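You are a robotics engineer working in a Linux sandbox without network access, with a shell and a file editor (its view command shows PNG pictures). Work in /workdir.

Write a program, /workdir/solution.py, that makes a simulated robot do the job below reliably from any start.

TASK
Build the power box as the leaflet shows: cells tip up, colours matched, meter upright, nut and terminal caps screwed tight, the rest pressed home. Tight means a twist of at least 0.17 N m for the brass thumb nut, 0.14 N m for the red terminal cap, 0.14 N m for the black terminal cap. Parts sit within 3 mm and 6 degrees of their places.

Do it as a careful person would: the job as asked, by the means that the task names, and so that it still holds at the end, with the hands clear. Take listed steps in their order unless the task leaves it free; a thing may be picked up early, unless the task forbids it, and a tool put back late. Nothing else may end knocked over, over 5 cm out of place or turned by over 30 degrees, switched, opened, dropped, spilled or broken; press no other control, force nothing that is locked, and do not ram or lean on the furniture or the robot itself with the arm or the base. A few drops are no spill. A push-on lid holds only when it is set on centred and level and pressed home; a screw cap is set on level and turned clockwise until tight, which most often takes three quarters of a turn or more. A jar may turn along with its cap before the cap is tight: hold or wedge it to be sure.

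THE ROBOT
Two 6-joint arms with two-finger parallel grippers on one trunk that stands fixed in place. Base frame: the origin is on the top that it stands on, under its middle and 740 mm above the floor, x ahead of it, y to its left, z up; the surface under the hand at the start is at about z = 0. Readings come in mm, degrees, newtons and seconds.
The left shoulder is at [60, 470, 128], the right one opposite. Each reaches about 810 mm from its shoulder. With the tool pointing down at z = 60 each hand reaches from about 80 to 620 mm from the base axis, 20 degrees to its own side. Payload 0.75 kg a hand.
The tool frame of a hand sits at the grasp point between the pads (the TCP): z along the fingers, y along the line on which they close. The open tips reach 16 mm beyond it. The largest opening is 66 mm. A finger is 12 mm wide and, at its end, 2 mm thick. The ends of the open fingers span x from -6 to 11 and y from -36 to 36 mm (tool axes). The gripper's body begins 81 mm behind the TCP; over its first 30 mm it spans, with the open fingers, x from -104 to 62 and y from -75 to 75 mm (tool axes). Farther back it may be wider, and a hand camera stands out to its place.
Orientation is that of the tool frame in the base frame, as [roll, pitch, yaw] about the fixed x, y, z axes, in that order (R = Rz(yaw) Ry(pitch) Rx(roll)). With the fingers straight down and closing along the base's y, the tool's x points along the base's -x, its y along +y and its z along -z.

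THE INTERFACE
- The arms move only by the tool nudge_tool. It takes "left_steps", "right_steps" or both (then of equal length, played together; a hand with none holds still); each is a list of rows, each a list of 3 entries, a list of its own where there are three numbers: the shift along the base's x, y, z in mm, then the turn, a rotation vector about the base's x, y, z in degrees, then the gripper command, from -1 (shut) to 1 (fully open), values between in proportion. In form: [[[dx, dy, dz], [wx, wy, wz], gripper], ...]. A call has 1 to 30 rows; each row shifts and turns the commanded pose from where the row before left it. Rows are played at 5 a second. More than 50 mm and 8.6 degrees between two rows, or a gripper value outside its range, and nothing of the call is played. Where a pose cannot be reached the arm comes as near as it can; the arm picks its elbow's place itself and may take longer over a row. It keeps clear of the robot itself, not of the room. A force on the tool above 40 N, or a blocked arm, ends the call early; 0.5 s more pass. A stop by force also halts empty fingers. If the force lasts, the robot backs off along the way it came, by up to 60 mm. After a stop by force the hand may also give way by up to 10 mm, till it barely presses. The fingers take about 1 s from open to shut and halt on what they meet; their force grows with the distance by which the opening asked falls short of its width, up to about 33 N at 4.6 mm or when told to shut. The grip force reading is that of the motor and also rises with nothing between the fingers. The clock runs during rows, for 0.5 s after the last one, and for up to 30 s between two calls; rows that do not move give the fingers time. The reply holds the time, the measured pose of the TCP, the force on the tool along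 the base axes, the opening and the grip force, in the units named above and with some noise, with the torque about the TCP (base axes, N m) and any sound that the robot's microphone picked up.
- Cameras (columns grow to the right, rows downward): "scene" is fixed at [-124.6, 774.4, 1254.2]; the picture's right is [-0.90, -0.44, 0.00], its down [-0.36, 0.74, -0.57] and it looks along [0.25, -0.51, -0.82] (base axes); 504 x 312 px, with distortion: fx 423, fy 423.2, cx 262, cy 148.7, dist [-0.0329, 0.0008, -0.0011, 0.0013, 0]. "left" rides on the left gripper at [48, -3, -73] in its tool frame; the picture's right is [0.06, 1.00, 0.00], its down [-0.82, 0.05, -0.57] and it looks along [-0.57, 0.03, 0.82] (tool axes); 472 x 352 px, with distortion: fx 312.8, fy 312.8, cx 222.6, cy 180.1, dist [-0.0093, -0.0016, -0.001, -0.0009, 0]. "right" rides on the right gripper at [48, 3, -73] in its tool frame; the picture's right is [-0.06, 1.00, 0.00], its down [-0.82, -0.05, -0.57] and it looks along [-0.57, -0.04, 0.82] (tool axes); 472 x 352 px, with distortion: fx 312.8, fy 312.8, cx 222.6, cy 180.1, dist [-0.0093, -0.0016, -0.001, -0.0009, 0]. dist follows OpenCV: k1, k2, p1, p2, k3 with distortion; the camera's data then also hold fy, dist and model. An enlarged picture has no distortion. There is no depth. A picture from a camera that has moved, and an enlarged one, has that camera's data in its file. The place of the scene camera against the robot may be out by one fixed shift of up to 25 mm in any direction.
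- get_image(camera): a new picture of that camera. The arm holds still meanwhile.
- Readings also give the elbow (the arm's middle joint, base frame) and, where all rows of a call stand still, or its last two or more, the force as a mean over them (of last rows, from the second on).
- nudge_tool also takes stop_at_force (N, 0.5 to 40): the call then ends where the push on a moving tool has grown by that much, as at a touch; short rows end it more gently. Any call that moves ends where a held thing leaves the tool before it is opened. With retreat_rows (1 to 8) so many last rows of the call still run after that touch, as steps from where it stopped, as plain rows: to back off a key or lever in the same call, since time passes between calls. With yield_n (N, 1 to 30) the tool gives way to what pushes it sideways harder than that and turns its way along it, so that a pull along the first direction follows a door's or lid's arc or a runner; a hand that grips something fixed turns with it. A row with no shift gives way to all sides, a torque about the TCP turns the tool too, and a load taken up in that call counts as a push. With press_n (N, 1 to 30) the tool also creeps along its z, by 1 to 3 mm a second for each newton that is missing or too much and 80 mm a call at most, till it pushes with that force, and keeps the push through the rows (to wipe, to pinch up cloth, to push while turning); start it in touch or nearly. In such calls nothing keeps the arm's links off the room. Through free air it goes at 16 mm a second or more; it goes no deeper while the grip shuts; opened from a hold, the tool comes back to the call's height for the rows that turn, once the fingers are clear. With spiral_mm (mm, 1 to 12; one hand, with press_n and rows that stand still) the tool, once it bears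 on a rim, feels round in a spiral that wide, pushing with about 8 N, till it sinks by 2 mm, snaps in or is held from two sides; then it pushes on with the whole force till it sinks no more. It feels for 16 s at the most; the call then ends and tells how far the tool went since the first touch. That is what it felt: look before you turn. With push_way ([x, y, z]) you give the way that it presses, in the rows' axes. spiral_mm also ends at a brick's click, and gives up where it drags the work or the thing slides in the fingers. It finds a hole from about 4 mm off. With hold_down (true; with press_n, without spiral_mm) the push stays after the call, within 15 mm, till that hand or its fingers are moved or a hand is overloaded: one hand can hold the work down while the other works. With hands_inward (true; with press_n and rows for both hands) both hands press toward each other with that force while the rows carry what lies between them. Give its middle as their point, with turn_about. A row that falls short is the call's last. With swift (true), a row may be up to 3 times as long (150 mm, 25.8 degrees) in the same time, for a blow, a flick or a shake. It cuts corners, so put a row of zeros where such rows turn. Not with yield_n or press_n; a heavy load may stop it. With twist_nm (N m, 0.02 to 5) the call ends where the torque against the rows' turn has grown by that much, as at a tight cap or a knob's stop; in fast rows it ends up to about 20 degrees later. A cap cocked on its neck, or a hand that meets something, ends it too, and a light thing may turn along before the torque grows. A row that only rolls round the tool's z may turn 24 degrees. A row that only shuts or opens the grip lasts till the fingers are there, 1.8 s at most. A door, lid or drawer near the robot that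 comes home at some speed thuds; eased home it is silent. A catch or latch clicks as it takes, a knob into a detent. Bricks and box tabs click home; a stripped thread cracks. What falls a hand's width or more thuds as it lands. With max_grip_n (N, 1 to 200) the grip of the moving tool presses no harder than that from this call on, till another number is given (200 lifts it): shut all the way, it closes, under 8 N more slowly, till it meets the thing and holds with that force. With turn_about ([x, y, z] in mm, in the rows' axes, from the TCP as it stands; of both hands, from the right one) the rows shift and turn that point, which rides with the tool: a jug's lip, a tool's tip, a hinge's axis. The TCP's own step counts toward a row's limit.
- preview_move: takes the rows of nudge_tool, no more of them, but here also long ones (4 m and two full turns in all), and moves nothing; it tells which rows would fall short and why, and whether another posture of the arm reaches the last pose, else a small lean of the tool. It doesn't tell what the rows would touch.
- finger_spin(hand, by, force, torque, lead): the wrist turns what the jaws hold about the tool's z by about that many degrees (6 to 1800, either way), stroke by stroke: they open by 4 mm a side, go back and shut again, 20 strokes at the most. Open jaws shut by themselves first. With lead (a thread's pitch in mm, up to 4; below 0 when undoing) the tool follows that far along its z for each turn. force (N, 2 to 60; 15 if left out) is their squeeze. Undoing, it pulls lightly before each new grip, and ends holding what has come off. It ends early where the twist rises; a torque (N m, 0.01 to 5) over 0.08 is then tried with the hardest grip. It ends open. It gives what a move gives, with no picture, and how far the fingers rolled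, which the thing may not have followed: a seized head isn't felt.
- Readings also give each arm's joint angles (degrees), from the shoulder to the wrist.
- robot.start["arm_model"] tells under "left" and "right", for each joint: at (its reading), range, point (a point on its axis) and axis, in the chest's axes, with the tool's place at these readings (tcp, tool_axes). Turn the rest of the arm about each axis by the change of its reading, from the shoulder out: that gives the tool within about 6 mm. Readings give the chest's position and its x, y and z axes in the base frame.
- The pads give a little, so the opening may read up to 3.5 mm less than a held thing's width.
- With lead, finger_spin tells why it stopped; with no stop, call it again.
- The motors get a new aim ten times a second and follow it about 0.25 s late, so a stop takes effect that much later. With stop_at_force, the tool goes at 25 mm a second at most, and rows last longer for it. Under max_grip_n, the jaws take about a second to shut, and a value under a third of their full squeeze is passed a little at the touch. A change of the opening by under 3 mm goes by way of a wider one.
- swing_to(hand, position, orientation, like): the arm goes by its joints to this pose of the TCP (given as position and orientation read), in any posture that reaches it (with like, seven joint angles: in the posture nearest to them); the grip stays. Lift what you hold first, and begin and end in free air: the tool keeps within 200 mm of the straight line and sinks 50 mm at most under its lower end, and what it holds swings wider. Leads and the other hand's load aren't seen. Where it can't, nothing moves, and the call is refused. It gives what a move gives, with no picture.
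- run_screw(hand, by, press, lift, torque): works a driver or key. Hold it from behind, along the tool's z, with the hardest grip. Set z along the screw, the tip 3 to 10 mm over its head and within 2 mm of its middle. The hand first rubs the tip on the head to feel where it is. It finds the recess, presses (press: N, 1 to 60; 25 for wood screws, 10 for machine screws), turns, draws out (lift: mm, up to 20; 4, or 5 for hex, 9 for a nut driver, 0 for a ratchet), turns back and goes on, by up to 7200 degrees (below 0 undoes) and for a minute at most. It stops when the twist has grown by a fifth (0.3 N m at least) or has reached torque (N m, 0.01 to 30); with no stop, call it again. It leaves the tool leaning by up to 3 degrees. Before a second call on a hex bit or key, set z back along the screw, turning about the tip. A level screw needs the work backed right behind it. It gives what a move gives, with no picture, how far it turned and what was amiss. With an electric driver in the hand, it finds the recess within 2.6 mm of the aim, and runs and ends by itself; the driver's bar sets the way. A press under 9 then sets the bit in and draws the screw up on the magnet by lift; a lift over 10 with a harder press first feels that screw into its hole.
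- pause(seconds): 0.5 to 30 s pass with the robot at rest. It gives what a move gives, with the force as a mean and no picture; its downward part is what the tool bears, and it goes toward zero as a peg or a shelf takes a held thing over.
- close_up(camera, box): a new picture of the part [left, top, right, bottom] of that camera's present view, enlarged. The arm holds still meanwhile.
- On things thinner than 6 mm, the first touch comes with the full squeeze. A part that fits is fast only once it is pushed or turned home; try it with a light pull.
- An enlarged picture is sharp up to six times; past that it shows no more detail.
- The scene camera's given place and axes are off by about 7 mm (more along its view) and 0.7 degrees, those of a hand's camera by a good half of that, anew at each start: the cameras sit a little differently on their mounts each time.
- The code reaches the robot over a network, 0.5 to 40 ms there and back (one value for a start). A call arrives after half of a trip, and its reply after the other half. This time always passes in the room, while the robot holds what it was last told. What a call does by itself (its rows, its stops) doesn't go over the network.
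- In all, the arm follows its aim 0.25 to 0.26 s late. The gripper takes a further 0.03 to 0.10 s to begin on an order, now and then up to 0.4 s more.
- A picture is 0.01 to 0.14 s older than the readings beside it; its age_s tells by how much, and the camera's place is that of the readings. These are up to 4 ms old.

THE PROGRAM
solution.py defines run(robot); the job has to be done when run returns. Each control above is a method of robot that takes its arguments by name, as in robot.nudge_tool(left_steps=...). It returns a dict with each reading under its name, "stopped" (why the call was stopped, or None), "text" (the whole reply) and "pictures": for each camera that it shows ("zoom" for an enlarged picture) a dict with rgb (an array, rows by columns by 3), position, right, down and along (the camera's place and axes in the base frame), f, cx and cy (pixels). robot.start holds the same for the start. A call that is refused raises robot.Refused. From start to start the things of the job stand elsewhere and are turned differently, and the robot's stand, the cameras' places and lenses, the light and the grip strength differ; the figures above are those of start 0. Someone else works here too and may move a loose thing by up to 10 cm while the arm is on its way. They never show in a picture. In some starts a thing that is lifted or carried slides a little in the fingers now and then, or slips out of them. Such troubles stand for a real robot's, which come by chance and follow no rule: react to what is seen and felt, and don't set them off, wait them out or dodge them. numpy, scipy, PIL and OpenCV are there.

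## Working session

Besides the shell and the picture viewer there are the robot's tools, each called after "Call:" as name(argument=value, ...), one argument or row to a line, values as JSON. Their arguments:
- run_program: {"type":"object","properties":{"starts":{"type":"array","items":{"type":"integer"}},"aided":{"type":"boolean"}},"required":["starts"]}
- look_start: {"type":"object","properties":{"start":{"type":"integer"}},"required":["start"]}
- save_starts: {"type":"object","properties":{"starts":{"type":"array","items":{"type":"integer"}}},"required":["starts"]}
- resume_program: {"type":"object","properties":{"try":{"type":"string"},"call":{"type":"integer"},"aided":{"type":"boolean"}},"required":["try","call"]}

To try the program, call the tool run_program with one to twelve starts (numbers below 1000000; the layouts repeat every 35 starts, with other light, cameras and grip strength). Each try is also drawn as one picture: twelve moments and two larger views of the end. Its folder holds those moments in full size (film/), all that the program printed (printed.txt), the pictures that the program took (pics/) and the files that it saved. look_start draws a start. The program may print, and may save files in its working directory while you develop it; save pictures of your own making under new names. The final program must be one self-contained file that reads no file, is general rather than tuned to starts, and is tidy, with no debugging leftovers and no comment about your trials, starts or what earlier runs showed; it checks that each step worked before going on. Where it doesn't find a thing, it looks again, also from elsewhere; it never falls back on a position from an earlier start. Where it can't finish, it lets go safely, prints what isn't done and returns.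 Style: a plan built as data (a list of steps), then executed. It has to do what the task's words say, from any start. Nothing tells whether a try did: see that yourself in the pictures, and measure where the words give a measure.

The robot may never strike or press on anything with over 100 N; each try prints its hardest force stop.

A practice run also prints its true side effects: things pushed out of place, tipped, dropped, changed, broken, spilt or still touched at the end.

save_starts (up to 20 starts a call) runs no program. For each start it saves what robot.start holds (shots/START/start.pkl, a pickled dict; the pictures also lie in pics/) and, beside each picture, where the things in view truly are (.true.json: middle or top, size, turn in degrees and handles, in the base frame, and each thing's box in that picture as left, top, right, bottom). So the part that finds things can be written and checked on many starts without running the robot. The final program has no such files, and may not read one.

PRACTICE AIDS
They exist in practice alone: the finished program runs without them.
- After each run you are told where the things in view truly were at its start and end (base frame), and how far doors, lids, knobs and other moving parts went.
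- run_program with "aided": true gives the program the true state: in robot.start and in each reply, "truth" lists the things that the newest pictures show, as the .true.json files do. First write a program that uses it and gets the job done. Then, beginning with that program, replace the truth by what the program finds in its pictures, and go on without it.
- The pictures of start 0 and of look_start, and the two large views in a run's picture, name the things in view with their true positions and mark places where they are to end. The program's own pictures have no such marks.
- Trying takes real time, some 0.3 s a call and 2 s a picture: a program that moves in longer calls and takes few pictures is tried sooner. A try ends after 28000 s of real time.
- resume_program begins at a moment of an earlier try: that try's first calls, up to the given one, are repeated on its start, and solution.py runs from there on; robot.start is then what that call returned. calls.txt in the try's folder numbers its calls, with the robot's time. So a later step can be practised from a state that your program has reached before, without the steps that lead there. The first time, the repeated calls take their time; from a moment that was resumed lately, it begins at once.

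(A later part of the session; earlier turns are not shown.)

```bash
cd /workdir && cat src/head.py src/d_vision.py src/f_calib.py
```

```text
import copy
import functools
import itertools
import math
from collections import Counter, namedtuple

import cv2
import numpy as np
from scipy import ndimage
from scipy.optimize import least_squares
from scipy.spatial import cKDTree
from scipy.spatial.transform import Rotation

# ---------------------------------------------------------------- pictures and model fitting

PIXEL_ORIGIN = 0.5
TONE_AXES = np.array([[1 / 3, 1 / 3, 1 / 3], [1.0, -1.0, 0.0], [0.45, 0.45, -0.9]], np.float32)
PAINTS = [BLUE, RED, YELLOW, ORANGE, GREEN, BLACK, OLIVE, WHITE, CARD, WOOD]
UNSEEN = len(PAINTS)


def tone(rgb):
    """Log brightness and two colour differences, the latter nearly free of shadows."""
    return np.log(np.asarray(rgb, np.float32) + 12) @ TONE_AXES.T


def paint(rgb):
    """Sorts white balanced colours by paint, as places in PAINTS."""
    light, red, warm = np.moveaxis(tone(rgb), -1, 0)
    rules = [warm < -0.1, (red > 0.36) & (warm < 1.08 * red), (warm > 0.6) & (warm > 2.3 * red) & (red > 0), red > 0.4,
             (red < -0.13) & (warm > 0.5 * red + 0.08), (light < 3.65) | (light + 2 * warm < 4.6) & (warm < 0.3),
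             (warm - 4 * red > 0.2) & (red < 0.03) & (warm > 0.18), warm < 0.17, (red < 0.125) | (warm < 0.26), light > 0]
    return np.select(rules, range(len(PAINTS)), UNSEEN).astype(np.uint8)


class View:
    """One picture without distortion, its camera's pose, and a mask of what the fingers hide."""

    def __init__(self, picture, camera=None):
        self.rgb, self.f = np.ascontiguousarray(picture["rgb"]), picture["f"]
        self.centre = np.array([picture["cx"], picture["cy"]]) - PIXEL_ORIGIN
        self.size = np.array(self.rgb.shape[1::-1])
        u, _, v = np.linalg.svd(np.column_stack([picture[k] for k in ("right", "down", "along")]))
        self.read = pose(u @ v, picture["position"])
        self.camera = self.read if camera is None else camera
        self.hidden = np.zeros(self.rgb.shape[:2], np.uint8)
        self.smooth = cv2.GaussianBlur(self.rgb.astype(np.float32), (0, 0), 0.8)
        self.tones = {}

    def tone(self, blur):
        if blur not in self.tones:
            self.tones[blur] = tone(cv2.GaussianBlur(self.rgb.astype(np.float32), (0, 0), blur))
        return self.tones[blur]

    def placed(self, camera, masked=True):
        """The same picture with its camera's pose given in another frame."""
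        other = copy.copy(self)
        other.camera, other.hidden = camera, self.hidden * masked
        return other

    def project(self, points):
        local = apply(inv(self.camera), points)
        return local[..., :2] / np.maximum(local[..., 2:], 1.0) * self.f + self.centre

    def rays(self, pixels):
        flat = (np.asarray(pixels, float) - self.centre) / self.f
        return np.concatenate([flat, np.ones_like(flat[..., :1])], -1) @ self.camera[:3, :3].T

    def on_level(self, pixels, z):
        """Where the pixels' rays meet the level plane at height z."""
        rays, eye = self.rays(pixels), self.camera[:3, 3]
        return eye + rays * ((z - eye[2]) / np.minimum(rays[..., 2:], -1e-3))

    def shows(self, pixels, border=3):
        u, v = np.clip(np.round(pixels), 0, self.size - 1).astype(int).T
        return np.all((pixels > border) & (pixels < self.size - 1 - border), axis=-1) & (self.hidden[v, u] == 0)

    def scale(self, point):
        """Pixels for each mm at a point."""
        return self.f / max(apply(inv(self.camera), point)[2], 20.0)


def sample(image, pixels):
    return cv2.remap(image, pixels.astype(np.float32), None, cv2.INTER_LINEAR, borderMode=cv2.BORDER_REPLICATE)


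def render(bodies, eye, rays):
    """Depth, shaded colour and body number along each ray; bodies are (shape, pose) pairs."""
    depth, colour, owner = np.full(len(rays), np.inf), np.full((len(rays), 3), np.nan), np.full(len(rays), -1)
    ways = unit(rays)
    for number, (shape, T) in enumerate(bodies):
        middle = apply(T, shape.middle) - eye
        some = np.flatnonzero(middle @ middle - (ways @ middle) ** 2 < shape.radius ** 2)
        if len(some):
            t, prism, flat = shape.cast(apply(inv(T), eye), rays[some] @ T[:3, :3])
            first = t < depth[some]
            light = np.where(flat[first], 0.65 + 0.35 * abs(T[2, 2]), 0.9 - 0.25 * abs(T[2, 2]))
            some = some[first]
            depth[some], colour[some], owner[some] = t[first], shape.colours[prism[first]] * light[:, None], number
    return depth, colour, owner


def outline_of(view, shape, T, others=(), ground=WOOD, pitch=7.0):
    """The edges of a body that the view should show, about pitch pixels apart."""
    if shape is Jaws:
        return Outline(view, *Jaws(view.opening).rims(), T)
    eye, bodies = view.camera[:3, 3], [(shape, T), *others]
    spacing = 1.5 ** round(math.log(max(pitch / view.scale(apply(T, shape.middle)), 0.7), 1.5))
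    outside, points, ways = shape.edges(apply(inv(T), eye), spacing)
    rays = apply(T, outside) - eye
    across = np.cross(unit(rays), ways @ T[:3, :3].T)
    keep = view.shows(view.project(rays + eye)) & (norm(across) > 0.2)
    keep[keep] = (1 - render(bodies, eye, rays[keep])[0]) * norm(rays[keep]) < 0.3
    points, ways, rays, across = points[keep], ways[keep], rays[keep], unit(across[keep])
    far = norm(rays)
    aside = across * np.maximum(0.1, 0.6 * far / view.f)[:, None]
    depth, colour, _ = render(bodies, eye, np.concatenate([rays - aside, rays + aside]))
    if ground is not None:
        colour[np.isinf(depth)] = ground
    step = np.diff(tone(colour).reshape(2, len(rays), 3), axis=0)[0]
    solid = (depth.reshape(2, len(rays)) - 1) * far < 1 + 6 * norm(aside)
    keep = solid.any(0) & ~((norm(step) < 0.05) & solid.all(0))
    return Outline(view, points[keep], ways[keep], step[keep], T)


class Outline:
    """Edge points of one body in one view, with the change of tone that is expected across each."""

    def __init__(self, view, points, ways, step, T):
        keep = view.shows(view.project(apply(T, points)))
        self.view, self.points, self.ways, step = view, points[keep], ways[keep], step[keep]
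        self.signed, coloured = norm(step) > 0.2, norm(step[:, 1:]) > 0.35
        self.stress = np.where(coloured[:, None], [0.5, 1, 1], 1).astype(np.float32)[:, None]
        self.step = np.where(self.signed[:, None], unit(step * self.stress[:, 0]), 0.0).astype(np.float32)
        self.weight = np.where(self.signed, np.where(coloured, 1.5, 1.0), np.where(np.isnan(step[:, 0]), 1.0, 0.3))

    def pixels(self, T):
        """Pixel and unit normal of each point."""
        at = self.view.project(apply(T, self.points))
        along = unit(self.view.project(apply(T, self.points + 0.1 * self.ways)) - at)
        return at, np.column_stack([-along[:, 1], along[:, 0]])

    def strength(self, slope, blur):
        """How well slopes of tone (points by places by 3) look like these edges, as a step of tone."""
        slope = slope * self.stress
        size = norm(slope) + 1e-6
        along = np.maximum(np.sum(slope * self.step[:, None], -1), 0)
        return np.where(self.signed[:, None], along * np.minimum(1.5 * along / size, 1), size) * 2.5 * math.hypot(blur, 1.2)

    def seek(self, T, reach):
        """Up to three edges near each point: their offsets along its normal and their worth from 0 to 1."""
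        at, normal = self.pixels(T)
        offsets = np.arange(-reach - 2, reach + 3.0)
        grid = at[:, None] + normal[:, None] * offsets[:, None]
        side = normal[:, None, ::-1] * [1.6, -1.6]
        smooth = self.view.smooth
        rgb = (sample(smooth, grid) + sample(smooth, grid + side) + sample(smooth, grid - side)) / 3
        level = cv2.blur(rgb, (9, 1), borderType=cv2.BORDER_REPLICATE) + 12
        change = (rgb[:, 2:] - rgb[:, :-2]) / 2
        strength = self.strength(change / level[:, 1:-1] @ TONE_AXES.T, 0.8)
        steep = norm(change @ TONE_AXES.T)
        left, mid, right = steep[:, :-2], steep[:, 1:-1], steep[:, 2:]
        worth = np.where((mid >= left) & (mid > right), strength[:, 1:-1] ** 2, 0)
        worth = worth / (worth + 0.22 ** 2)
        place = offsets[2:-2] + 0.5 * (right - left) / np.maximum(2 * mid - left - right, 1e-6)
        best = np.argsort(-worth, axis=1)[:, :3]
        return at, normal, np.take_along_axis(place, best, 1), np.take_along_axis(worth, best, 1)

    def slide(self, T, reach):
        """The shift in the picture, up to reach pixels, under which the edges fit best, and how well."""
        at, normal = self.pixels(T)
        stride = max(1.5, reach / 14)
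        blur = 1.2 if stride < 2.5 else 2.5
        steps = np.arange(-reach, reach + 0.1, stride)
        shifts = np.stack(np.meshgrid(steps, steps), -1).reshape(-1, 2)
        grid, image = at[:, None] + shifts, self.view.tone(blur)
        slope = (sample(image, grid + normal[:, None]) - sample(image, grid - normal[:, None])) / 2
        worth = self.strength(slope, blur) ** 2
        score = self.weight @ (worth / (worth + 0.4 ** 2)) / self.weight.sum()
        best = np.argmax(score * (1 - 0.1 * (norm(shifts) / reach) ** 2))
        return shifts[best], score[best]


Fit = namedtuple("Fit", "T score count information")


def spread(shifts, turns, axes=np.eye(3)):
    """Information on a pose whose shifts and turns along the given axes are known that well."""
    frame = np.kron(np.eye(2), axes[:3, :3])
    return frame @ np.diag(np.concatenate([np.ones(3) * shifts, np.ones(3) * turns]) ** -2.0) @ frame.T


def moved(T, pivot, change):
    """The pose after a shift and a turn (six numbers) about a point of its body."""
    return shift(*change[:3]) @ about(rot(change[3:]), apply(T, pivot)) @ T


def change_between(A, B, pivot):
    return np.concatenate([apply(B, pivot) - apply(A, pivot), gap(A, B)[1]])


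def edge_slopes(view, points, normals, pivot):
    """Pixels that each edge point moves along its normal for each mm and degree that its body moves."""
    R = view.camera[:3, :3]
    local = (points - view.camera[:3, 3]) @ R
    depth = local[:, 2:]
    push = np.column_stack([normals, -np.sum(normals * local[:, :2], 1) / depth[:, 0]]) * (view.f / depth) @ R.T
    return np.column_stack([push, np.radians(np.cross(points - pivot, push))])


def fit(views, shape, guess, prior, others=(), reaches=(10, 5, 3), ground=WOOD, start=None, pitch=7.0):
    """The pose near a guess at which the shape's edges lie on edges of the pictures."""
    T, score, count, seen = (guess if start is None else start), 0.0, 0, np.zeros((6, 6))
    for reach in reaches:
        outlines = [o for o in (outline_of(v, shape, T, others, ground, pitch) for v in views) if len(o.points) > 5]
        if not outlines:
            return Fit(T, 0.0, 0, np.zeros((6, 6)))
        sought = [o.seek(T, reach) for o in outlines]
        weights = np.concatenate([o.weight for o in outlines])
        worth = np.concatenate([s[3] for s in sought])
        count = len(weights)
        for width in np.maximum(reach * np.array([0.6, 0.45, 0.3, 0.2]), 0.8):
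            misses = np.concatenate([place - np.sum((o.view.project(apply(T, o.points)) - at) * normal, 1)[:, None]
                                     for o, (at, normal, place, _) in zip(outlines, sought)])
            J = np.concatenate([edge_slopes(o.view, apply(T, o.points), s[1], apply(T, shape.middle))
                                for o, s in zip(outlines, sought)])
            share = worth * np.exp(-0.5 * np.minimum((misses / width) ** 2, 60))
            share *= (weights / (share.sum(1) + 0.25))[:, None] / (width ** 2 * max(1.0, count / 150))
            seen = J.T @ (J * share.sum(1)[:, None])
            pull = J.T @ np.sum(share * misses, 1) + prior @ change_between(T, guess, shape.middle)
            T = moved(T, shape.middle, np.linalg.solve(seen + prior, pull))
        score = weights @ np.max(worth * np.exp(-0.5 * np.minimum((misses / 1.3) ** 2, 60)), 1) / weights.sum()
    return Fit(T, score, count, seen)


def slid(view, shape, T, reach, others=(), ground=WOOD):
    """The pose moved across the view, by up to reach mm, to where its edges fit best, and how well."""
    middle = apply(T, shape.middle)
    scale = view.scale(middle)
    outline = outline_of(view, shape, T, others, ground, max(8.0, shape.radius * scale / 10))
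    if len(outline.points) < 8:
        return T, 0.0
    pixels, score = outline.slide(T, max(3.0, reach * scale))
    return shift(*(view.camera[:3, :2] @ pixels / scale)) @ T, score


# ---------------------------------------------------------------- calibration of the arms from their own pictures

ERROR_SIZES = np.array([1.2, 0.8, 1.0, 4.0, 2.0, 4.0, 0.7, 0.6, 0.8, 0.15, 0.15, 0.15, 4.0, 4.0, 4.0, 0.5, 0.5, 0.5])


def whitener(information, floor):
    """The matrix that turns a miss of a pose into standard deviations, with at least the floor's uncertainty."""
    covariance = np.linalg.inv(information + 1e-6 * np.eye(6)) + np.linalg.inv(floor)
    return np.linalg.cholesky(np.linalg.inv(covariance)).T


def calibrate_mount(arm, views):
    """Finds where the camera sits from where it sees the fingers."""
    views = [view.placed(arm.given_mount, masked=False) for view in views]
    starts = [np.eye(4)] + [slid(view, Jaws, np.eye(4), 11)[0] for view in views[:3]]
    best = max((fit(views, Jaws, np.eye(4), spread(5, 0.5), reaches=(16, 10, 5, 3), start=T) for T in starts),
               key=lambda found: found.score)
    arm.errors[12:] = change_between(np.eye(4), inv(best.T), Jaws.middle)
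    arm.mount_seen = arm.errors[12:].copy(), whitener(best.information, spread(0.1, 0.15))
    LOG("mount", arm.hand, best.score, arm.errors[12:])  #DBG
    return best.score > 0.35


def calibrate_joints(arms, sightings, base):
    """Adjusts the arms' errors till all sightings agree on one base that stands level; returns its pose."""
    def misses(x):
        errors = dict(zip(arms, x[:36].reshape(2, 18)))
        T = pose(rz(x[38]), (x[36], x[37], 0))
        rows = [errors[arm] / ERROR_SIZES for arm in arms] + [(x[36:] - first[36:]) / 100]
        rows += [arm.mount_seen[1] @ (errors[arm][12:] - arm.mount_seen[0]) for arm in arms]
        for arm, q, seen, white in sightings:
            camera = arm.tool_at(q, errors[arm]) @ arm.mount(errors[arm])
            miss = white @ change_between(seen, inv(camera) @ T, BASE.middle)
            rows.append(miss / (1 + miss @ miss / 25) ** 0.25)
        return np.concatenate(rows)

    first = np.concatenate([*(arm.errors for arm in arms), base[:2, 3], [heading(base[:, 0])]])
    result = least_squares(misses, first, max_nfev=12, xtol=1e-4)
    for arm, errors in zip(arms, result.x[:36].reshape(2, 18)):
        arm.errors = errors
    DBG["calib"] = norm(result.fun[51:].reshape(-1, 6))  #DBG
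    return pose(rz(result.x[38]), (*result.x[36:38], 0))


def sight_base(view, base, rough):
    """The base's pose in the camera's frame with its certainty, or None."""
    arm = view.arm
    arm.adopt(view)
    starts = [slid(view, BASE, about(rz(turn), base[:3, 3]) @ base, 60 if rough else 8)
              for turn in ((-10, -5, 0, 5, 10) if rough else (0,))]
    start = max(starts, key=lambda found: found[1])[0]
    found = fit([view], BASE, start, spread(20, 4), reaches=(14, 10, 7, 5, 3) if rough else (7, 4, 3))
    LOG("sight", arm.hand, view.number, found.score, found.count)  #DBG
    if found.score < 0.42 or found.count < 150:
        return None
    frame = np.kron(np.eye(2), view.camera[:3, :3])
    return arm, view.q, inv(view.camera) @ found.T, whitener(frame.T @ found.information @ frame, spread(0.5, 0.1))
```

```bash
cd /workdir && cat src/e_arm.py src/g_kinds.py
```

```text
# ---------------------------------------------------------------- one arm with its gripper and camera

ROW_SHIFT, ROW_TURN = 46.0, 8.2
PARKED = np.array([0.0, -12, 95, -15, 90, 90])           # the left arm out of the way, its camera facing the work
LAG = np.array([0.1, 0.58, 0.28, 0.18, 0.22, 0.15])      # a moving joint stops this short of its aim
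STICK = np.array([0.3, 0.72, 0.52, 0.4, 0.5, 0.43])      # a joint at rest needs its aim this far away
SCATTER = np.array([0.1, 0.12, 0.14, 0.12, 0.15, 0.17])  # and lands this far from where it should
STIFFNESS = np.array([43, 265, 227, 78, 37, 10.4])       # N m for each radian that a joint is off its aim


class Failed(Exception):
    """A step did not work this time."""


class Lost(Failed):
    """A thing is no longer where it was known to be."""

    def __init__(self, thing, how):
        super().__init__(f"the {thing.kind.name} {how}")
        self.thing = thing


class Arm:
    """Poses are true ones: errors holds what corrects the joint readings, the tool and the camera's mount."""

    def __init__(self, robot, hand):
        self.robot, self.hand, self.side = robot, hand, 1 if hand == "left" else -1
        self.errors, self.gains, self.grip = np.zeros(18), np.ones(3), WIDEST
        self.held, self.hold, self.bite, self.heard = None, None, 0.0, []
        self.home, self.parked = PARKED * [self.side, 1, 1, self.side, 1, self.side], False
        self.note(robot.start)
        self.aim, self.axis = self.q.copy(), self.order(self.q)[:3, 2]
        self.lens = View(robot.start["pictures"][hand])
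        self.given_mount = inv(fk(hand, self.q)) @ self.lens.read
        self.lens.q, self.lens.opening = self.q, WIDEST
        self.adopt(self.lens)

    def note(self, reply):
        reading = {key[len(self.hand) + 1:]: value for key, value in reply.items() if key.startswith(self.hand + "_")}
        self.reply, self.opening, self.force = reply, reading["opening"], np.array(reading["force"])
        self.twist = reading["torque"][2]
        self.q = np.delete(reading["joint angles"], 2) * SENSE[self.hand]
        self.refine(pose(Rotation.from_euler("xyz", reading["orientation"], degrees=True).as_matrix(), reading["position"]))

    def refine(self, read_tool):
        q = ik(self.hand, read_tool)
        if np.abs(q - self.q).max() < 6:
            self.q = q

    def tool_at(self, q, errors=None):
        errors = self.errors if errors is None else errors
        return fk(self.hand, q + errors[:6]) @ nudge(errors[6:12])

    def mount(self, errors=None):
        return nudge((self.errors if errors is None else errors)[12:]) @ self.given_mount

    def joints_for(self, T):
        return ik(self.hand, T @ inv(nudge(self.errors[6:12]))) - self.errors[:6]

    @property
    def tool(self):
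        return self.tool_at(self.q)

    @property
    def load(self):
        """Shape and pose in the tool frame of what the hand holds."""
        return self.held and (self.held.shape, self.hold)

    @property
    def command(self):
        return float(np.clip(self.grip / WIDEST * 2 - 1, -1, 1))

    def sag(self, q):
        """How far the arm's weight turns each joint from what it is told."""
        elbow, wrist, tool = links(self.hand, q)
        elbow, wrist, hand = (np.array([elbow, wrist, wrist + 80 * tool[:3, 2]]) - SHOULDER[self.hand]) @ rz(q[0])[:, 0]
        return np.array([0, (4 * hand + 3 * elbow + wrist) / 2550, (hand - elbow) / 800, 0, (hand - wrist) / 800, 0])

    def order(self, aim):
        """The pose to ask for so that the joints aim at these angles."""
        return fk(self.hand, aim - self.sag(aim))

    def call(self, control, **arguments):
        self.note(getattr(self.robot, control)(**arguments))
        self.heard += [line[7:] for line in self.reply["text"].splitlines() if line.startswith("heard: ")]
        if self.reply["stopped"]:
            self.aim, self.axis = self.q + self.sag(self.q), fk(self.hand, self.q)[:3, 2]
        TRACE(self, control, arguments)  #DBG
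        if self.held and (self.opening < self.bite - 5 or "left the tool" in (self.reply["stopped"] or "")):
            self.held.T = self.tool @ self.hold
            thing, self.held = self.held, None
            raise Lost(thing, "slipped out of the fingers")

    def send(self, aims=(), rest=0, **limits):
        """Plays joint aims as rows and tells whether they all ran."""
        rows, command = [], self.command
        for aim in aims:
            step, turn = gap(self.order(self.aim), self.order(aim))
            count = int(max(norm(step) / 49.5, norm(turn) / 8.5)) + 1
            rows += [[(step / count).tolist(), (turn / count).tolist(), command]] * count
            self.aim, self.axis = np.array(aim), rot(turn) @ self.axis
        rows += [[[0, 0, 0], [0, 0, 0], command]] * rest
        for first in range(0, len(rows), 30):
            self.call("nudge_tool", **{self.hand + "_steps": rows[first:first + 30]}, **limits)
            if self.reply["stopped"]:
                return False
        return True

    def anchor(self, before):
        """After a move in free air, the joints' friction tells where their aims must lie."""
        went = self.q - before
        self.aim = np.where(np.abs(went) > 0.2, self.q + LAG * np.sign(went), np.clip(self.aim, self.q - STICK, self.q + STICK))
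        self.axis = unit(6 * self.axis + self.order(self.aim)[:3, 2])

    def timetable(self, stations, pace=1.0):
        """One joint aim for each row on the way through the stations, easing off and in."""
        dense = np.vstack([self.q] + [np.linspace(a, b, int(np.abs(b - a).max() / 3) + 2)[1:]
                                      for a, b in zip([self.q, *stations], stations)])
        tools = [fk(self.hand, q) for q in dense]
        rows = np.cumsum([0] + [max(norm(step) / ROW_SHIFT, norm(turn) / ROW_TURN, 1e-6) / pace
                                for step, turn in map(gap, tools, tools[1:])])
        count = int(rows[-1] + 2.05) if rows[-1] > 0.4 else 1
        speeds = np.minimum.reduce([np.ones(count), 0.6 + np.arange(count), 0.35 + 0.65 * np.arange(count)[::-1]])
        marks = np.cumsum(speeds) / speeds.sum() * rows[-1]
        return np.column_stack([np.interp(marks, rows, column) for column in dense.T])

    def follow(self, stations, pace=1.0, rest=0):
        """Goes through joint positions in free air."""
        aims = self.timetable(stations, pace)
        before = aims[-3].copy() if len(aims) > 2 else self.q
        aims += LAG * np.clip(np.diff(aims, axis=0, prepend=[self.q]) / 0.15, -1, 1)
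        if not self.send(aims, rest):
            raise Failed(f"the {self.hand} arm was stopped: {self.reply['stopped']}")
        self.anchor(before)

    def line(self, T, start=None):
        """Joint positions along the straight way to a tool pose."""
        start = self.tool if start is None else start
        count = int(norm(T[:3, 3] - start[:3, 3]) / 15) + 1
        return [self.joints_for(blend(start, T, (i + 1) / count)) for i in range(count)]

    def miss(self, q, T, point):
        """Shift and turn from the tool at q to the pose T, for a point of the tool; and their slopes by joint."""
        here = self.tool_at(q)
        slopes = [change_between(here, self.tool_at(q + 0.01 * way), point) * 100 for way in np.eye(6)]
        return change_between(here, T, point), np.column_stack(slopes)

    def settle(self, T, across=0.8, up=1.5, turn=1.2, point=(0, 0, 0), sinking=False, tries=6):
        """Servos onto a pose, each time with the joints that promise most. Sinking leaves height to the shoulder."""
        allowed = np.array([across, across, up, turn, turn, turn])
        joints = (0, 2, 3, 4, 5) if sinking else range(6)
        for _ in range(tries):
            miss, slopes = self.miss(self.q, T, point)
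            if sinking:
                along = slopes[:, 1] / slopes[2, 1]
                miss, slopes = miss - along * miss[2], slopes - np.outer(along * [1, 1, 0, 1, 1, 1], slopes[2])
            LOG("   settle", miss)  #DBG
            miss, slopes = miss / allowed, slopes / allowed[:, None]
            if norm(miss[:2]) < 1 and np.abs(miss).max() < 1:
                return True
            choices = []
            for some in (list(c) for count in range(1, 7) for c in itertools.combinations(joints, count)):
                step = np.zeros(6)
                step[some] = np.linalg.lstsq(slopes[:, some], miss, rcond=None)[0]
                step = np.sign(step) * np.clip(np.abs(step), STICK - LAG, 6)
                choices.append((norm(miss - slopes @ step) ** 2 + np.sum((slopes * SCATTER)[:, some] ** 2), step))
            step, before = min(choices, key=lambda choice: choice[0])[1], self.q
            ahead = np.maximum(np.abs(step) + LAG, (self.aim - before) * np.sign(step) + 0.1)
            if not self.send([before + np.sign(step) * ahead]):
                return False
            self.anchor(before)
        return False

    def strain(self, q, force, point):
        """How far the aims must lie beyond q for a point of the tool to exert a force."""
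        slopes = self.miss(q, np.eye(4), point)[1][:3]
        strain = np.degrees(np.degrees(force @ slopes) / 1000 / STIFFNESS)
        return strain + np.clip(strain, -LAG, LAG)

    def push(self, force, point, T=None, rows=2):
        """Presses down with a point of the tool, where it is or on the way to a pose."""
        q = self.q if T is None else self.joints_for(T)
        return self.send(np.linspace(self.aim, q + self.strain(q, -EZ * force, point), rows + 1)[1:])

    def roll(self, degrees, pace=23.0, **limits):
        """Turns the last joint alone, clockwise as the hand looks, and tells whether it got all the way."""
        count = int(abs(degrees) / pace) + 1
        self.aim = self.aim + np.eye(6)[5] * degrees
        row = [[0, 0, 0], (self.axis * degrees / count).tolist(), self.command]
        self.call("nudge_tool", **{self.hand + "_steps": [row] * count}, **limits)
        return not self.reply["stopped"]

    def sink(self, distance):
        """Lowers the tool by the shoulder alone, so that no other joint breaks loose."""
        rate = self.miss(self.q, self.tool, np.zeros(3))[1][2, 1]
        way = np.eye(6)[1] * (LAG[1] * np.sign(distance) - distance / rate)
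        count = int(abs(distance) / 5) + 2
        return self.send([self.q + way * (i + 1) / count for i in range(count)])

    def release(self, slack):
        self.held = None
        self.open(min(self.opening + 1 + slack, WIDEST))

    def open(self, width):
        self.grip = width
        self.send(rest=1)

    def look(self, point=None, span=None):
        """A picture of the whole view, or of span mm around a point."""
        size = self.lens.size
        half, centre = size / 2, size / 2
        if point is not None:
            self.lens.camera = self.tool @ self.mount()
            half = half * np.clip(span * self.lens.scale(point) / size[1], 1 / 6, 1)
            centre = np.clip(self.lens.project(point), half, size - half)
        frame = np.round(np.concatenate([centre - half, centre + half])).astype(int).tolist()
        view = View(self.robot.close_up(camera=self.hand, box=frame)["pictures"]["zoom"])
        self.refine(view.read @ inv(self.given_mount))
        view.arm, view.q, view.opening = self, self.q, self.opening
        KEEP(self, view)  #DBG
        return self.adopt(view)

    def adopt(self, view):
        """Gives one of this arm's pictures its true camera pose and its finger mask."""
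        view.camera, view.hidden = self.mount(), np.zeros_like(view.hidden)
        for hull in Jaws(view.opening).hulls():
            outline = cv2.convexHull(np.round(view.project(hull)).astype(np.int32))
            cv2.fillConvexPoly(view.hidden, outline, 1)
            cv2.polylines(view.hidden, [outline], True, 1, int(5 + view.f / 150))
        view.camera = self.tool_at(view.q) @ self.mount()
        return view

    def gazes(self, point, distances, slants):
        """Joint positions, high over the table, at which the camera looks at a point; and the camera's poses."""
        mount, tools = self.mount(), []
        for turn, slant, roll in itertools.product(range(-75, 76, 25), slants, range(-90, 91, 45)):
            R = rz(heading(point - SHOULDER[self.hand]) + turn) @ ry(35 - slant) @ DOWN
            R = rot(R @ mount[:3, 2] * roll) @ R
            tools += [pose(R, point - R @ (mount[:3, 2] * distance + mount[:3, 3])) for distance in distances]
        tools = np.array(tools)
        q = self.joints_for(tools)
        x, y, z = np.moveaxis(tools[:, :3, :3] @ np.vstack([BODY_CORNERS, TIP_CORNERS]).T + tools[:, :3, 3:], 1, 0)
        free = (z > np.where(x > 430, 290, 190)) & (np.hypot(x, y) > 120) & (np.abs(y) < 540) & (x > 0) & (x < 540)
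        safe = free.all(1) & (leeway(q) > 3) & (q[:, 1] > -18) & (tools[:, 2, 2] < -0.5)
        return q[safe], tools[safe] @ mount


# ---------------------------------------------------------------- how the parts can be held and laid down

Grip = namedtuple("Grip", "axis width point cost")
Grasps = namedtuple("Grasps", "poses widths costs")

ROUND = 15
UPRIGHT, OVERTURNED, ON_FACE, ON_BACK, ON_LEFT, ON_RIGHT = np.eye(3), ry(180), ry(90), ry(-90), rx(90), rx(-90)


class Kind:
    """A sort of part. Patches of the colours in marks give it away, and it looks the same after a turn by period.
    It may be laid down as in stands, and be found upright or as in falls, also raised to its perches."""

    def __init__(self, name, shape, marks, period=360, grips=(), stands=(UPRIGHT,), falls=(), perches=()):
        self.name, self.shape, self.marks, self.period, self.grips = name, shape, marks, period, grips
        self.stands, self.rests, self.perches = stands, [UPRIGHT, *falls], perches
        self.round = shape.prisms[0].round
        self.dial = self.round and period > ROUND

    def resting(self, R, x, y, floor=0.0):
        """The pose with the part's middle over a place and its lowest point on the floor."""
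        middle = R @ self.shape.middle
        return pose(R, (x - middle[0], y - middle[1], floor - (self.shape.corners @ R[2]).min()))

    def grasps(self):
        """Tool poses in the part's frame, in families whose members differ by the part's symmetry."""
        poses, widths, costs = [], [], []
        for grip in self.grips:
            first = -EZ if abs(grip.axis[2]) < 0.5 else EX
            turns = range(0, self.period, 15) if self.round else (0,)
            sides = (1,) if self.round or (self.period < 360 and abs(grip.axis[2]) < 0.5) else (1, -1)
            for turn, side, lean, (bite, extra) in itertools.product(turns, sides, (-4, 4, *range(0, 360, 9)),
                                                                     ((5, 0), (2, 3), (-0.5, 7))):
                y, z = grip.axis * side, rot(grip.axis * lean) @ first
                poses.append(pose(rz(turn)) @ pose(np.column_stack([np.cross(y, z), y, z]), grip.point - z * (TIP - bite)))
                widths.append(grip.width)
                costs.append(grip.cost + extra)
        spins = np.array([pose(rz(a)) for a in range(0, 360, self.period)])
        return Grasps(spins @ np.array(poses)[:, None], np.array(widths), np.array(costs))


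def across(axis, width, *heights, cost=0.0):
    """Grips on the part's axis at some heights, the best first."""
    return [Grip(axis, width, EZ * z, cost + rank) for rank, z in enumerate(heights)]


NEUTRAL = (BLACK, WHITE)
KINDS = {kind.name: kind for kind in (
    Kind("base", BASE, []),
    Kind("tray", TRAY, [(CARD,)]),
    Kind("hood", HOOD, [(OLIVE,)], 360, across(EX, 12, 127)),
    Kind("cell", CELL, [(GREEN, OLIVE)], ROUND, across(EY, 18, 51, 56, 60), falls=[ON_FACE]),
    Kind("plate", PLATE, [(ORANGE,)], 180, across(EY, 60, 6.5), perches=[10]),
    Kind("nut", NUT, [(YELLOW,)], ROUND, across(EY, 25, 10.5), falls=[ON_FACE, OVERTURNED]),
    Kind("wider nut", WIDER_NUT, [(YELLOW,)], ROUND),
    *[Kind(f"{name} fuse", fuse_shape(colour), [(colour,)], 180, across(EX, 9, 23, 27) + across(EY, 29, 23, 27, cost=1),
           falls=[ON_FACE, ON_LEFT, OVERTURNED]) for name, (_, colour) in FUSE_PLACES.items()],
    Kind("relay", RELAY, [NEUTRAL], 90, across(EY, 25, 24, 29), falls=[ON_FACE, OVERTURNED]),
    Kind("charger", CHARGER, [(GREEN, OLIVE), NEUTRAL], 180,
         [Grip(EX, 16, np.array([0, y, 42]), abs(y) / 10) for y in (0, -14, 14)]
         + [Grip(EZ, 55, np.array([0, y, 27.5]), abs(y) / 10) for y in (0, -14, 14)],
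         stands=(ON_FACE, ON_LEFT), falls=[ON_FACE, ON_LEFT, OVERTURNED]),
    Kind("knob", KNOB, [(ORANGE,)], ROUND, across(EY, 22, 10.5), falls=[ON_FACE]),
    Kind("outlet", OUTLET, [(BLUE,)], 180, across(EY, 36, 21), falls=[ON_FACE, OVERTURNED]),
    Kind("meter", METER, [NEUTRAL], 360, across(EY, 36, 21), falls=[ON_FACE, OVERTURNED]),
    Kind("red cap", cap_shape(RED), [(RED,)], ROUND, across(EY, 24, 10), falls=[ON_FACE]),
    Kind("black cap", cap_shape(BLACK), [NEUTRAL], ROUND, across(EY, 24, 10), falls=[ON_FACE]))}


class Thing:
    """One part. Once it is built in, its pose is relative to what carries it."""

    def __init__(self, kind, T, score=1.0):
        self.kind, self.shape, self.own, self.carrier, self.score = kind, kind.shape, T, None, score

    @property
    def T(self):
        return self.own if self.carrier is None else self.carrier.T @ self.own

    @T.setter
    def T(self, T):
        if self.carrier is None:
            self.own = T
        else:
            self.carrier.T = T @ inv(self.own)

    @property
    def middle(self):
        return apply(self.T, self.shape.middle)
```

```bash
cd /workdir && cat src/h_bench.py src/i_route.py src/m_plan.py src/x_debug.py src/x_truth.py
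```

```text
# ---------------------------------------------------------------- what stands on the table, and moving among it

ROBOT_BODY = np.concatenate([
    Shape(disc(0, 0, 104, 0, 30), disc(0, 0, 80, 30, 70), disc(-10, 0, 60, 70, 250), disc(-40, 0, 70, 250, 500)).cloud[::3],
    *[Shape(disc(x, y, 200, 0, 20), disc(x, y, 130, 20, 150)).cloud[::2] for x, y, _ in SHOULDER.values()]])


class Bench:
    def __init__(self, arms):
        self.arms, self.things = arms, []
        self.clutter, self.doubtful = np.zeros((0, 3)), np.zeros((0, 3))
        self.low, self.high = np.array([-120.0, -570.0]), np.array([700.0, 700.0])

    def named(self, name):
        return [thing for thing in self.things if thing.kind.name == name]

    def standing(self, *without):
        return [t for t in self.things if t not in without and all(t is not arm.held for arm in self.arms)]

    def bodies(self, *without):
        return [(thing.shape, thing.T) for thing in self.standing(*without)]

    def cloud(self, *without):
        clouds = [apply(T, shape.cloud) for shape, T in self.bodies(*without)]
        return np.concatenate([ROBOT_BODY, self.clutter, *clouds]).astype(np.float32)

    def elbow_room(self, thing):
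        return norm(self.cloud(thing) - thing.middle - 15 * EZ).min()

    def floors(self, place):
        """The heights at which a part may rest at a place, the likeliest first: the table, the tray, its holders."""
        for tray in self.named("tray"):
            edge, holder = TRAY.distance(apply(inv(tray.T), [[*place[:2], tray.T[2, 3] + z] for z in (2.5, 16)]))
            if edge < 0:
                return [5] if holder > 4 else [5, 20]
        return [0]

    def uneven(self, place):
        return any(TRAY.distance(apply(inv(tray.T), [[*place[:2], 2.5]]))[0] < 40 for tray in self.named("tray"))

    def indoors(self, points):
        """How far points keep from the walls."""
        return np.minimum(points[..., :2] - self.low, self.high - points[..., :2]).min(-1)

    def room(self, cloud, tool, opening, load=None):
        """The least distance, up to 30 mm, between the gripper with its load (shape, hold) and the cloud."""
        lowest = lowest_point(tool, load)
        near = cloud[(cloud[:, 2] > lowest - 30) & (np.abs(cloud[:, 0] - tool[0, 3]) < 240)
                     & (np.abs(cloud[:, 1] - tool[1, 3]) < 240)]
        local = apply(inv(tool), near)
        room = gripper_distance(local, opening).min(initial=30.0)
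        if load:
            local = apply(inv(load[1]), local)
            room = load[0].distance(local[norm(local - load[0].middle) < load[0].radius + 30]).min(initial=room)
        return room

    def arm_room(self, cloud, arm, q):
        elbow, wrist, _ = links(arm.hand, q)
        tool, high = arm.tool_at(q), cloud[cloud[:, 2] > wrist[2] - 75]
        along = np.clip((high - wrist) @ unit(elbow - wrist), 0, FOREARM)
        forearm = norm(high - wrist - np.outer(along, unit(elbow - wrist))).min(initial=99.0) - 45
        walls = min(self.indoors(apply(tool, BODY_CORNERS)).min(), self.indoors(elbow) - 25)
        floor = lowest_point(tool, arm.load) + 5
        return min(self.room(cloud, tool, max(arm.opening, arm.grip), arm.load), forearm, walls, floor)

    def travel(self, arm, goal, rest=0, first=()):
        """Takes the arm to a joint position, over whatever stands in the way."""
        for other in self.arms:
            if other is not arm and not other.parked and goal is not arm.home:
                self.travel(other, other.home)
        cloud, start = self.cloud(), first[-1] if len(first) else arm.q
        ends = [(arm.tool_at(q), self.arm_room(cloud, arm, q)) for q in (arm.q, goal)]
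        choices = []
        for level in (0, 70, 100, 130, 160, 190, 230, 290):
            stations = [*first, *raised(arm, start, level), *raised(arm, goal, level)[::-1], goal]
            aims = np.vstack([arm.q, arm.timetable(stations), goal])
            slack = np.inf
            for q in np.vstack([(aims[:-2] + aims[1:-1] + aims[2:]) / 3, (aims[:-2] + aims[1:-1]) / 2]):
                tool = arm.tool_at(q)
                need = min(18, *(room - 4 + 0.3 * norm(tool[:2, 3] - T[:2, 3]) for T, room in ends))
                slack = min(slack, self.arm_room(cloud, arm, q) - need)
                if slack < -14:
                    break
            choices.append((slack, stations))
            if slack >= 0:
                break
        slack, stations = max(choices, key=lambda choice: choice[0])
        LOG("  travel", arm.hand, goal, "level", level, "slack", slack)  #DBG
        if slack < -14:
            raise Failed(f"no free way for the {arm.hand} arm")
        arm.parked = False
        arm.follow(stations, rest=rest)
        arm.parked = goal is arm.home

    def hover(self, arm, tool, least, *without):
        """The lowest pose, at least so far over a tool pose, that is well clear of everything."""
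        cloud, way = self.cloud(*without), unit(EZ - tool[2, 1] * tool[:3, 1])
        poses = [shift(*(way * height)) @ tool for height in np.arange(least, least + 130, 10)]
        poses = poses[:1] + [T for T in poses[1:] if leeway(arm.joints_for(T)) > -4]
        return max(poses, key=lambda T: min(self.room(cloud, T, max(arm.opening * bool(arm.held), arm.grip), arm.load), 10))


def lowest_point(tool, load=None):
    points = [TIP_CORNERS, BODY_CORNERS] + ([apply(load[1], load[0].corners)] if load else [])
    return (np.concatenate(points) @ tool[2, :3]).min() + tool[2, 3]


def raised(arm, q, level):
    """Joint positions that lift the tool from q till its lowest point is at a level, leaning it if need be."""
    tool, stations = arm.tool_at(q), []
    height = level - lowest_point(tool, arm.load)
    outward = np.cross(unit((tool[:3, 3] - SHOULDER[arm.hand]) * [1, 1, 0]), EZ)
    leans = np.array([about(rot(outward * lean), tool[:3, 3]) @ tool for lean in range(0, 60, 3)])
    for up in np.linspace(0, height, int(height / 45) + 2)[1:] if height > 3 else ():
        options = arm.joints_for(shift(z=up) @ leans)
        stations += list(options[(leeway(options) > -4) & (np.abs(options - q).max(1) < 90)][:1])
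    return stations


# ---------------------------------------------------------------- choosing hands, grasps and places to change grip

Leg = namedtuple("Leg", "arm pick width target release last")

LEG_COST = 25.0


class Stop:
    """A pose of a part, with the cost of each grasp of it for each arm."""

    def __init__(self, bench, thing, T, lean_cost, opening):
        self.bench, self.thing, self.T, self.opening = bench, thing, T, opening
        self.grasps, self.checked = thing.kind.grasps, set()
        up = self.grasps.poses[..., :3, :].swapaxes(-1, -2) @ T[2, :3]
        height = up[..., 3] + T[2, 3]
        tips, body = (height + (up[..., :3] @ corners.T).min(-1) for corners in (TIP_CORNERS, BODY_CORNERS))
        tips -= np.abs(up[..., 1]) * (self.grasps.widths[:, None] + opening) / 2
        some = (np.abs(up[..., 1]) < 0.55) & (up[..., 2] < -0.42) & (tips > 0.3) & (body > 8)
        tools = T @ self.grasps.poses[some]
        lean = np.degrees(np.arccos(np.clip(-tools[:, 2, 2], -1, 1)))
        walls = bench.indoors(tools[:, None, :3, 3] + BODY_CORNERS @ tools[:, :3, :3].swapaxes(1, 2)).min(1)
        self.costs = np.full((2, *some.shape), np.inf, np.float32)
        for costs, arm in zip(self.costs, bench.arms):
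            q = arm.joints_for(tools)
            left = np.minimum(leeway(q), leeway(arm.joints_for(shift(z=45) @ tools)) + 2)
            cost = (lean_cost(lean) + 30 * tools[:, 2, 1] ** 2 + np.maximum(10 - left, 0) ** 2 / 25
                    + np.maximum(35 - q[:, 4], 0) / 5 + np.abs(q[:, 5]) / 60)
            costs[some] = np.where((left > 0) & (walls > 10), cost, np.inf)
        self.best = self.costs.min(-1)

    def check(self, family, cloud):
        """Adds the cost of tight room to a family of grasps; tells whether that was still to do."""
        if family in self.checked:
            return False
        self.checked.add(family)
        opening = min(self.grasps.widths[family] + self.opening, WIDEST)
        for spin in np.flatnonzero(np.isfinite(self.costs[:, family]).any(0)):
            room = self.bench.room(cloud, self.T @ self.grasps.poses[family, spin], opening)
            self.costs[:, family, spin] += 30 / (1 + room) if room > 0 else 30 - 25 * room if room > -3 else np.inf
        self.best[:, family] = self.costs[:, family].min(-1)
        return True

    def grasp(self, hand, family):
        return self.grasps.poses[family, self.costs[hand, family].argmin()]


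def free_places(bench, thing):
    """Some well spread places on the table with room around them."""
    grid = np.stack(np.meshgrid(np.arange(100, 480, 15.0), np.arange(-400, 401, 15.0)), -1).reshape(-1, 2)
    room = cKDTree(np.vstack([bench.cloud(thing), bench.doubtful])[:, :2]).query(grid)[0] - norm(thing.shape.high[:2])
    wishes = [thing.middle[:2], (190, 0), *[(x, y * side) for side in (1, -1)
                                            for x, y in ((150, 90), (300, 130), (170, 220), (360, 330))]]
    best = {np.argmax(np.minimum(room, 65) - norm(grid - wish) / 4 - 1000 * (room < 15)) for wish in wishes}
    return [(grid[i], room[i]) for i in best if room[i] >= 15]


def next_leg(bench, thing, goal, shunned=()):
    """The first carry of the cheapest way to a goal pose. Shunned are the arms and tool poses of picks that failed."""
    kind, cloud = thing.kind, bench.cloud(thing)

    def plain(lean):
        return lean ** 2 / 300

    def fine(lean):
        return lean ** 2 / 100

    def search(stops, most):
        stops = [start, end, *stops]
        while True:
            table = np.array([stop.best for stop in stops]).reshape(len(stops), -1)
            carry = LEG_COST + np.tile(kind.grasps.costs, 2) + np.repeat([3.0 * arm.parked for arm in bench.arms],
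                                                                        len(kind.grasps.costs))
            cost, routes = np.where(np.arange(len(stops)) == 0, 0.0, np.inf), [[] for _ in stops]
            for _ in range(most):
                lifted = cost[:, None] + table
                laid = lifted.min(0) + carry + table
                sources, ways = lifted.argmin(0), laid.argmin(1)
                routes = [routes[sources[way]] + [(sources[way], way, to)] if laid[to, way] < cost[to] else routes[to]
                          for to, way in enumerate(ways)]
                cost = np.minimum(cost, laid.min(1))
            route = [(stops[a], *divmod(way, len(kind.grasps.costs)), stops[b]) for a, way, b in routes[1]]
            if not any([stop.check(family, cloud) for a, _, family, b in route for stop in (a, b)]):
                return cost[1], route

    start, end = Stop(bench, thing, thing.T, plain, 10), Stop(bench, thing, goal, fine, 3)
    for arm, tool in shunned:
        alike = np.einsum("...ij,ij", (thing.T @ kind.grasps.poses)[..., :3, :3], tool[:3, :3]) > 2.8
        start.costs[bench.arms.index(arm)] += 12 * alike
        start.best = start.costs.min(-1)
    cost, route = search([], 1)
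    if cost > 2 * LEG_COST + 25:
        stops = []
        for (place, room), R in itertools.product(free_places(bench, thing), kind.stands):
            for yaw in range(0, kind.period if R is UPRIGHT else 360, 30):
                stops.append(Stop(bench, thing, kind.resting(rz(yaw) @ R, *place), lambda lean: plain(lean) + 60 / room, 12))
        cost, route = search(stops, 4)
    LOG("route", kind.name, "%.0f" % cost, [(HANDS[h], PS(a.T @ a.grasp(h, f)), PS(b.T @ b.grasp(h, f))) for a, h, f, b in route])  #DBG
    DBG["route"] = cost, route  #DBG
    if not route:
        raise Failed(f"no hand can take the {kind.name} to its place")
    _, hand, family, target = route[0]
    return Leg(bench.arms[hand], start.grasp(hand, family), kind.grasps.widths[family], target.T,
               target.grasp(hand, family), target is end)


# ---------------------------------------------------------------- the plan

Step = namedtuple("Step", "part onto place depth snaps twist", defaults=(False, None))

PLAN = [
    *[Step("cell", "base", (x, y, 20), 17.5) for x, y in CELL_PLACES],
    Step("plate", "base", (-51, 0, 85), 21),
    Step("nut", "base", (-51, 0, 93), 13, twist=0.17),
    *[Step(f"{name} fuse", "base", (x, -27, 21), 11, snaps=True) for name, (x, _) in FUSE_PLACES.items()],
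    *[Step("relay", "base", (x, 26, 22), 10, snaps=True) for x in (11, 44)],
    Step("charger", "base", (80, 0, 20), 12, snaps=True),
    Step("hood", "base", (0, 0, 12), 8, snaps=True),
    Step("knob", "hood", (36, 0, 104), 12, snaps=True),
    Step("outlet", "hood", (74, -28, 90), 14, snaps=True),
    Step("meter", "hood", (74, 28, 90), 14, snaps=True),
    Step("red cap", "hood", (-70, -30, 107), 12, twist=0.14),
    Step("black cap", "hood", (-70, 30, 107), 12, twist=0.14),
]


import time,pickle,re
np.set_printoptions(suppress=True,precision=2,linewidth=200)
DBG=dict(calls=0,t=0,views=0,quiet=False)
def LOG(*a):
    if DBG['quiet']: return
    with open('log.txt','a') as f: print('%4d %6.1f'%(DBG['calls'],DBG['t']),*[round(float(x),2) if isinstance(x,float) else x for x in a],file=f)
def TRACE(arm,control,arguments):
    DBG['calls']+=1;DBG['t']=arm.reply['t']
    extra=[l for l in arm.reply['text'].split('\n') if l.strip() and 'joints allow' not in l and not re.match(r'(t|left_[a-z_ ]+|right_[a-z_ ]+|chest \w+):',l)]
    a={k:(len(v) if k.endswith('steps') else v) for k,v in arguments.items()}
    LOG('      >',control[:6],a,arm.tool[:3,3],'F',arm.force,'M',arm.reply[arm.hand+'_torque'],'w',arm.opening,arm.reply[arm.hand+'_grasp_force'],'STOP '+arm.reply['stopped'] if arm.reply['stopped'] else '',' / '.join(extra)[:400])
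def KEEP(arm,view):
    DBG['calls']+=1;view.number=DBG['views'];DBG['views']+=1
    with open('views.pkl','ab') as f:
        pickle.dump(dict(png=cv2.imencode('.png',view.rgb)[1],f=view.f,cx=view.centre[0]+PIXEL_ORIGIN,cy=view.centre[1]+PIXEL_ORIGIN,right=view.read[:3,0],down=view.read[:3,1],along=view.read[:3,2],position=view.read[:3,3],q=view.q,opening=view.opening,hand=arm.hand,errors=arm.errors.copy(),given=arm.given_mount,call=DBG['calls'],tag=DBG.get('tag')),f)
def PS(T):
    return '[%.1f %.1f %.1f | %.1f %.1f %.1f]'%(*T[:3,3],*Rotation.from_matrix(T[:3,:3]).as_euler('xyz',degrees=True))
import warnings;warnings.filterwarnings('ignore','Gimbal')
def FIT(view,kind,T):
    if DBG['quiet']: return
    with open('fits.pkl','ab') as f: pickle.dump((view.number,kind.name,T),f)
NAMES={'power box base':'base','power box hood':'hood','battery cell':'cell','contact plate':'plate','brass thumb nut':'nut','finned charger':'charger','switch knob':'knob','charging outlet':'outlet','volt meter':'meter','red terminal cap':'red cap','black terminal cap':'black cap'}
def thing_from_truth(t):
    k=KINDS.get(NAMES.get(t['name'],t['name']))
    if k is None: return None
    R=rz(t['yaw'])@ry(t['tilt']);return Thing(k,pose(R,np.array(t['centre'])-R@k.shape.middle-[0,0,.5*(k.shape.high[2]%2>.5)]))
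def dev_leaflet():
    return np.array([(495+z*.4,y,z) for y in range(-230,260,14) for z in range(0,260,14)],float)
class Spy:
    """keeps the newest truth"""
    def __init__(s,robot): s.robot=robot;s.start=robot.start;s.Refused=robot.Refused;DBG['truth']=robot.start.get('truth',[]);DBG['all']={}
    def __getattr__(s,n):
        def f(**k):
            r=getattr(s.robot,n)(**k)
            if r.get('truth'):
                DBG['truth']=r['truth']
                for t in r['truth']: DBG['all'][t['name'],tuple(t['centre'])]=t
            return r
        return f
def TRUTH(arm,thing,carrier,place):
    arm and arm.look();T=[(thing_from_truth(t),t) for t in DBG['truth']]
    c=[x for x in T if x[0] and x[0].kind is carrier.kind];m=[x for x in T if x[0] and x[0].kind is thing.kind]
    if c and m:
        d=[(apply(inv(c[0][0].T),x[0].middle)-place-thing.shape.middle,x[1]) for x in m];d=min(d,key=lambda x:norm(x[0]))
        LOG('  TRUTH',thing.kind.name,d[0],'yaw',d[1]['yaw'],'tilt',d[1]['tilt'],d[1]['foot_top_z'],'carrier',c[0][1]['centre'],c[0][1]['yaw'])
def WITNESS(site,arm,tag):
    o=[a for a in site.bench.arms if a is not arm][0];thing=arm.held or site.thing
    if DBG.get('witness'):
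        DBG['tag']='w'+tag;v=o.look(apply(site.frame,thing.shape.middle*.5),280 if thing.shape is HOOD else 170);DBG['tag']=None
        FIT(v,site.carrier.kind,site.carrier.T);FIT(v,thing.kind,arm.tool@arm.hold if arm.held else thing.T);LOG('  witness',tag,v.number)
    TRUTH(None,thing,site.carrier,site.step.place)
def dev_run(robot,run=None,call=None,upto=99):
    if run: B,first=dev_resume(robot,run,call)
    else: B=Builder(Spy(robot));B.prepare();first=0
    for i,step in list(enumerate(PLAN))[first:upto]:
        CHECKPOINT(B,i);LOG('=====',i,step.part)
        try: B.carry_out(step)
        except Failed as e:
            LOG('GAVE UP',e);print('gave up',step.part,e)
            try: B.recover(e)
            except Failed: pass
            if any(a.held for a in B.arms) or step.part in('hood','plate'): return B
    CHECKPOINT(B,99)
    for a in B.arms:
        if not a.parked: B.bench.travel(a,a.home)
    return B
def CHECKPOINT(B,i):
    T=B.bench.things;ix=lambda t:None if t is None else T.index(t);arrays=lambda o:{k:v for k,v in vars(o).items() if isinstance(v,np.ndarray)}
    d=dict(step=i,calls=DBG['calls'],things=[{**{k:v for k,v in vars(t).items() if k not in('shape',)},'kind':t.kind.name,'carrier':ix(t.carrier)} for t in T],
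        arms=[{**{k:v for k,v in vars(a).items() if k not in('robot','lens','reply')},'held':ix(a.held)} for a in B.arms],bench=arrays(B.bench),scout=arrays(B.scout))
    with open('states.pkl','ab') as f: pickle.dump(d,f)
def each(path):
    try:
        f=open(path,'rb')
        while True: yield pickle.load(f)
    except (EOFError,FileNotFoundError): return
def dev_resume(robot,run,call):
    robot=Spy(robot);st=dict(robot.start)
    if 'left_position' not in st: st=robot.pause(seconds=.5);DBG['calls']+=1
    st['pictures']={h:robot.get_image(camera=h)['pictures'][h] for h in HANDS};robot.start=st;DBG['calls']+=2+call
    B=Builder(robot)
    d=[d for d in each(f'/workdir/runs/{run}/states.pkl') if d['calls']<=call][-1]
    T=B.bench.things=[Thing(KINDS[t['kind']],t['own']) for t in d['things']];get=lambda i:None if i is None else T[i]
    for t,s in zip(T,d['things']): vars(t).update(s,kind=t.kind,carrier=get(s['carrier']))
    for a,s in zip(B.arms,d['arms']): vars(a).update(s,held=get(s['held']));a.note(st)
    vars(B.bench).update(d['bench']);vars(B.scout).update(d['scout'])
    return B,d['step']
def TELL(arm,*names):
    arm.look();LOG('  TELL',[(t['name'][-6:],t['centre'],t['yaw'],t['tilt'],t['foot_top_z']) for t in DBG['truth'] if any(n in t['name'] for n in names)])
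```

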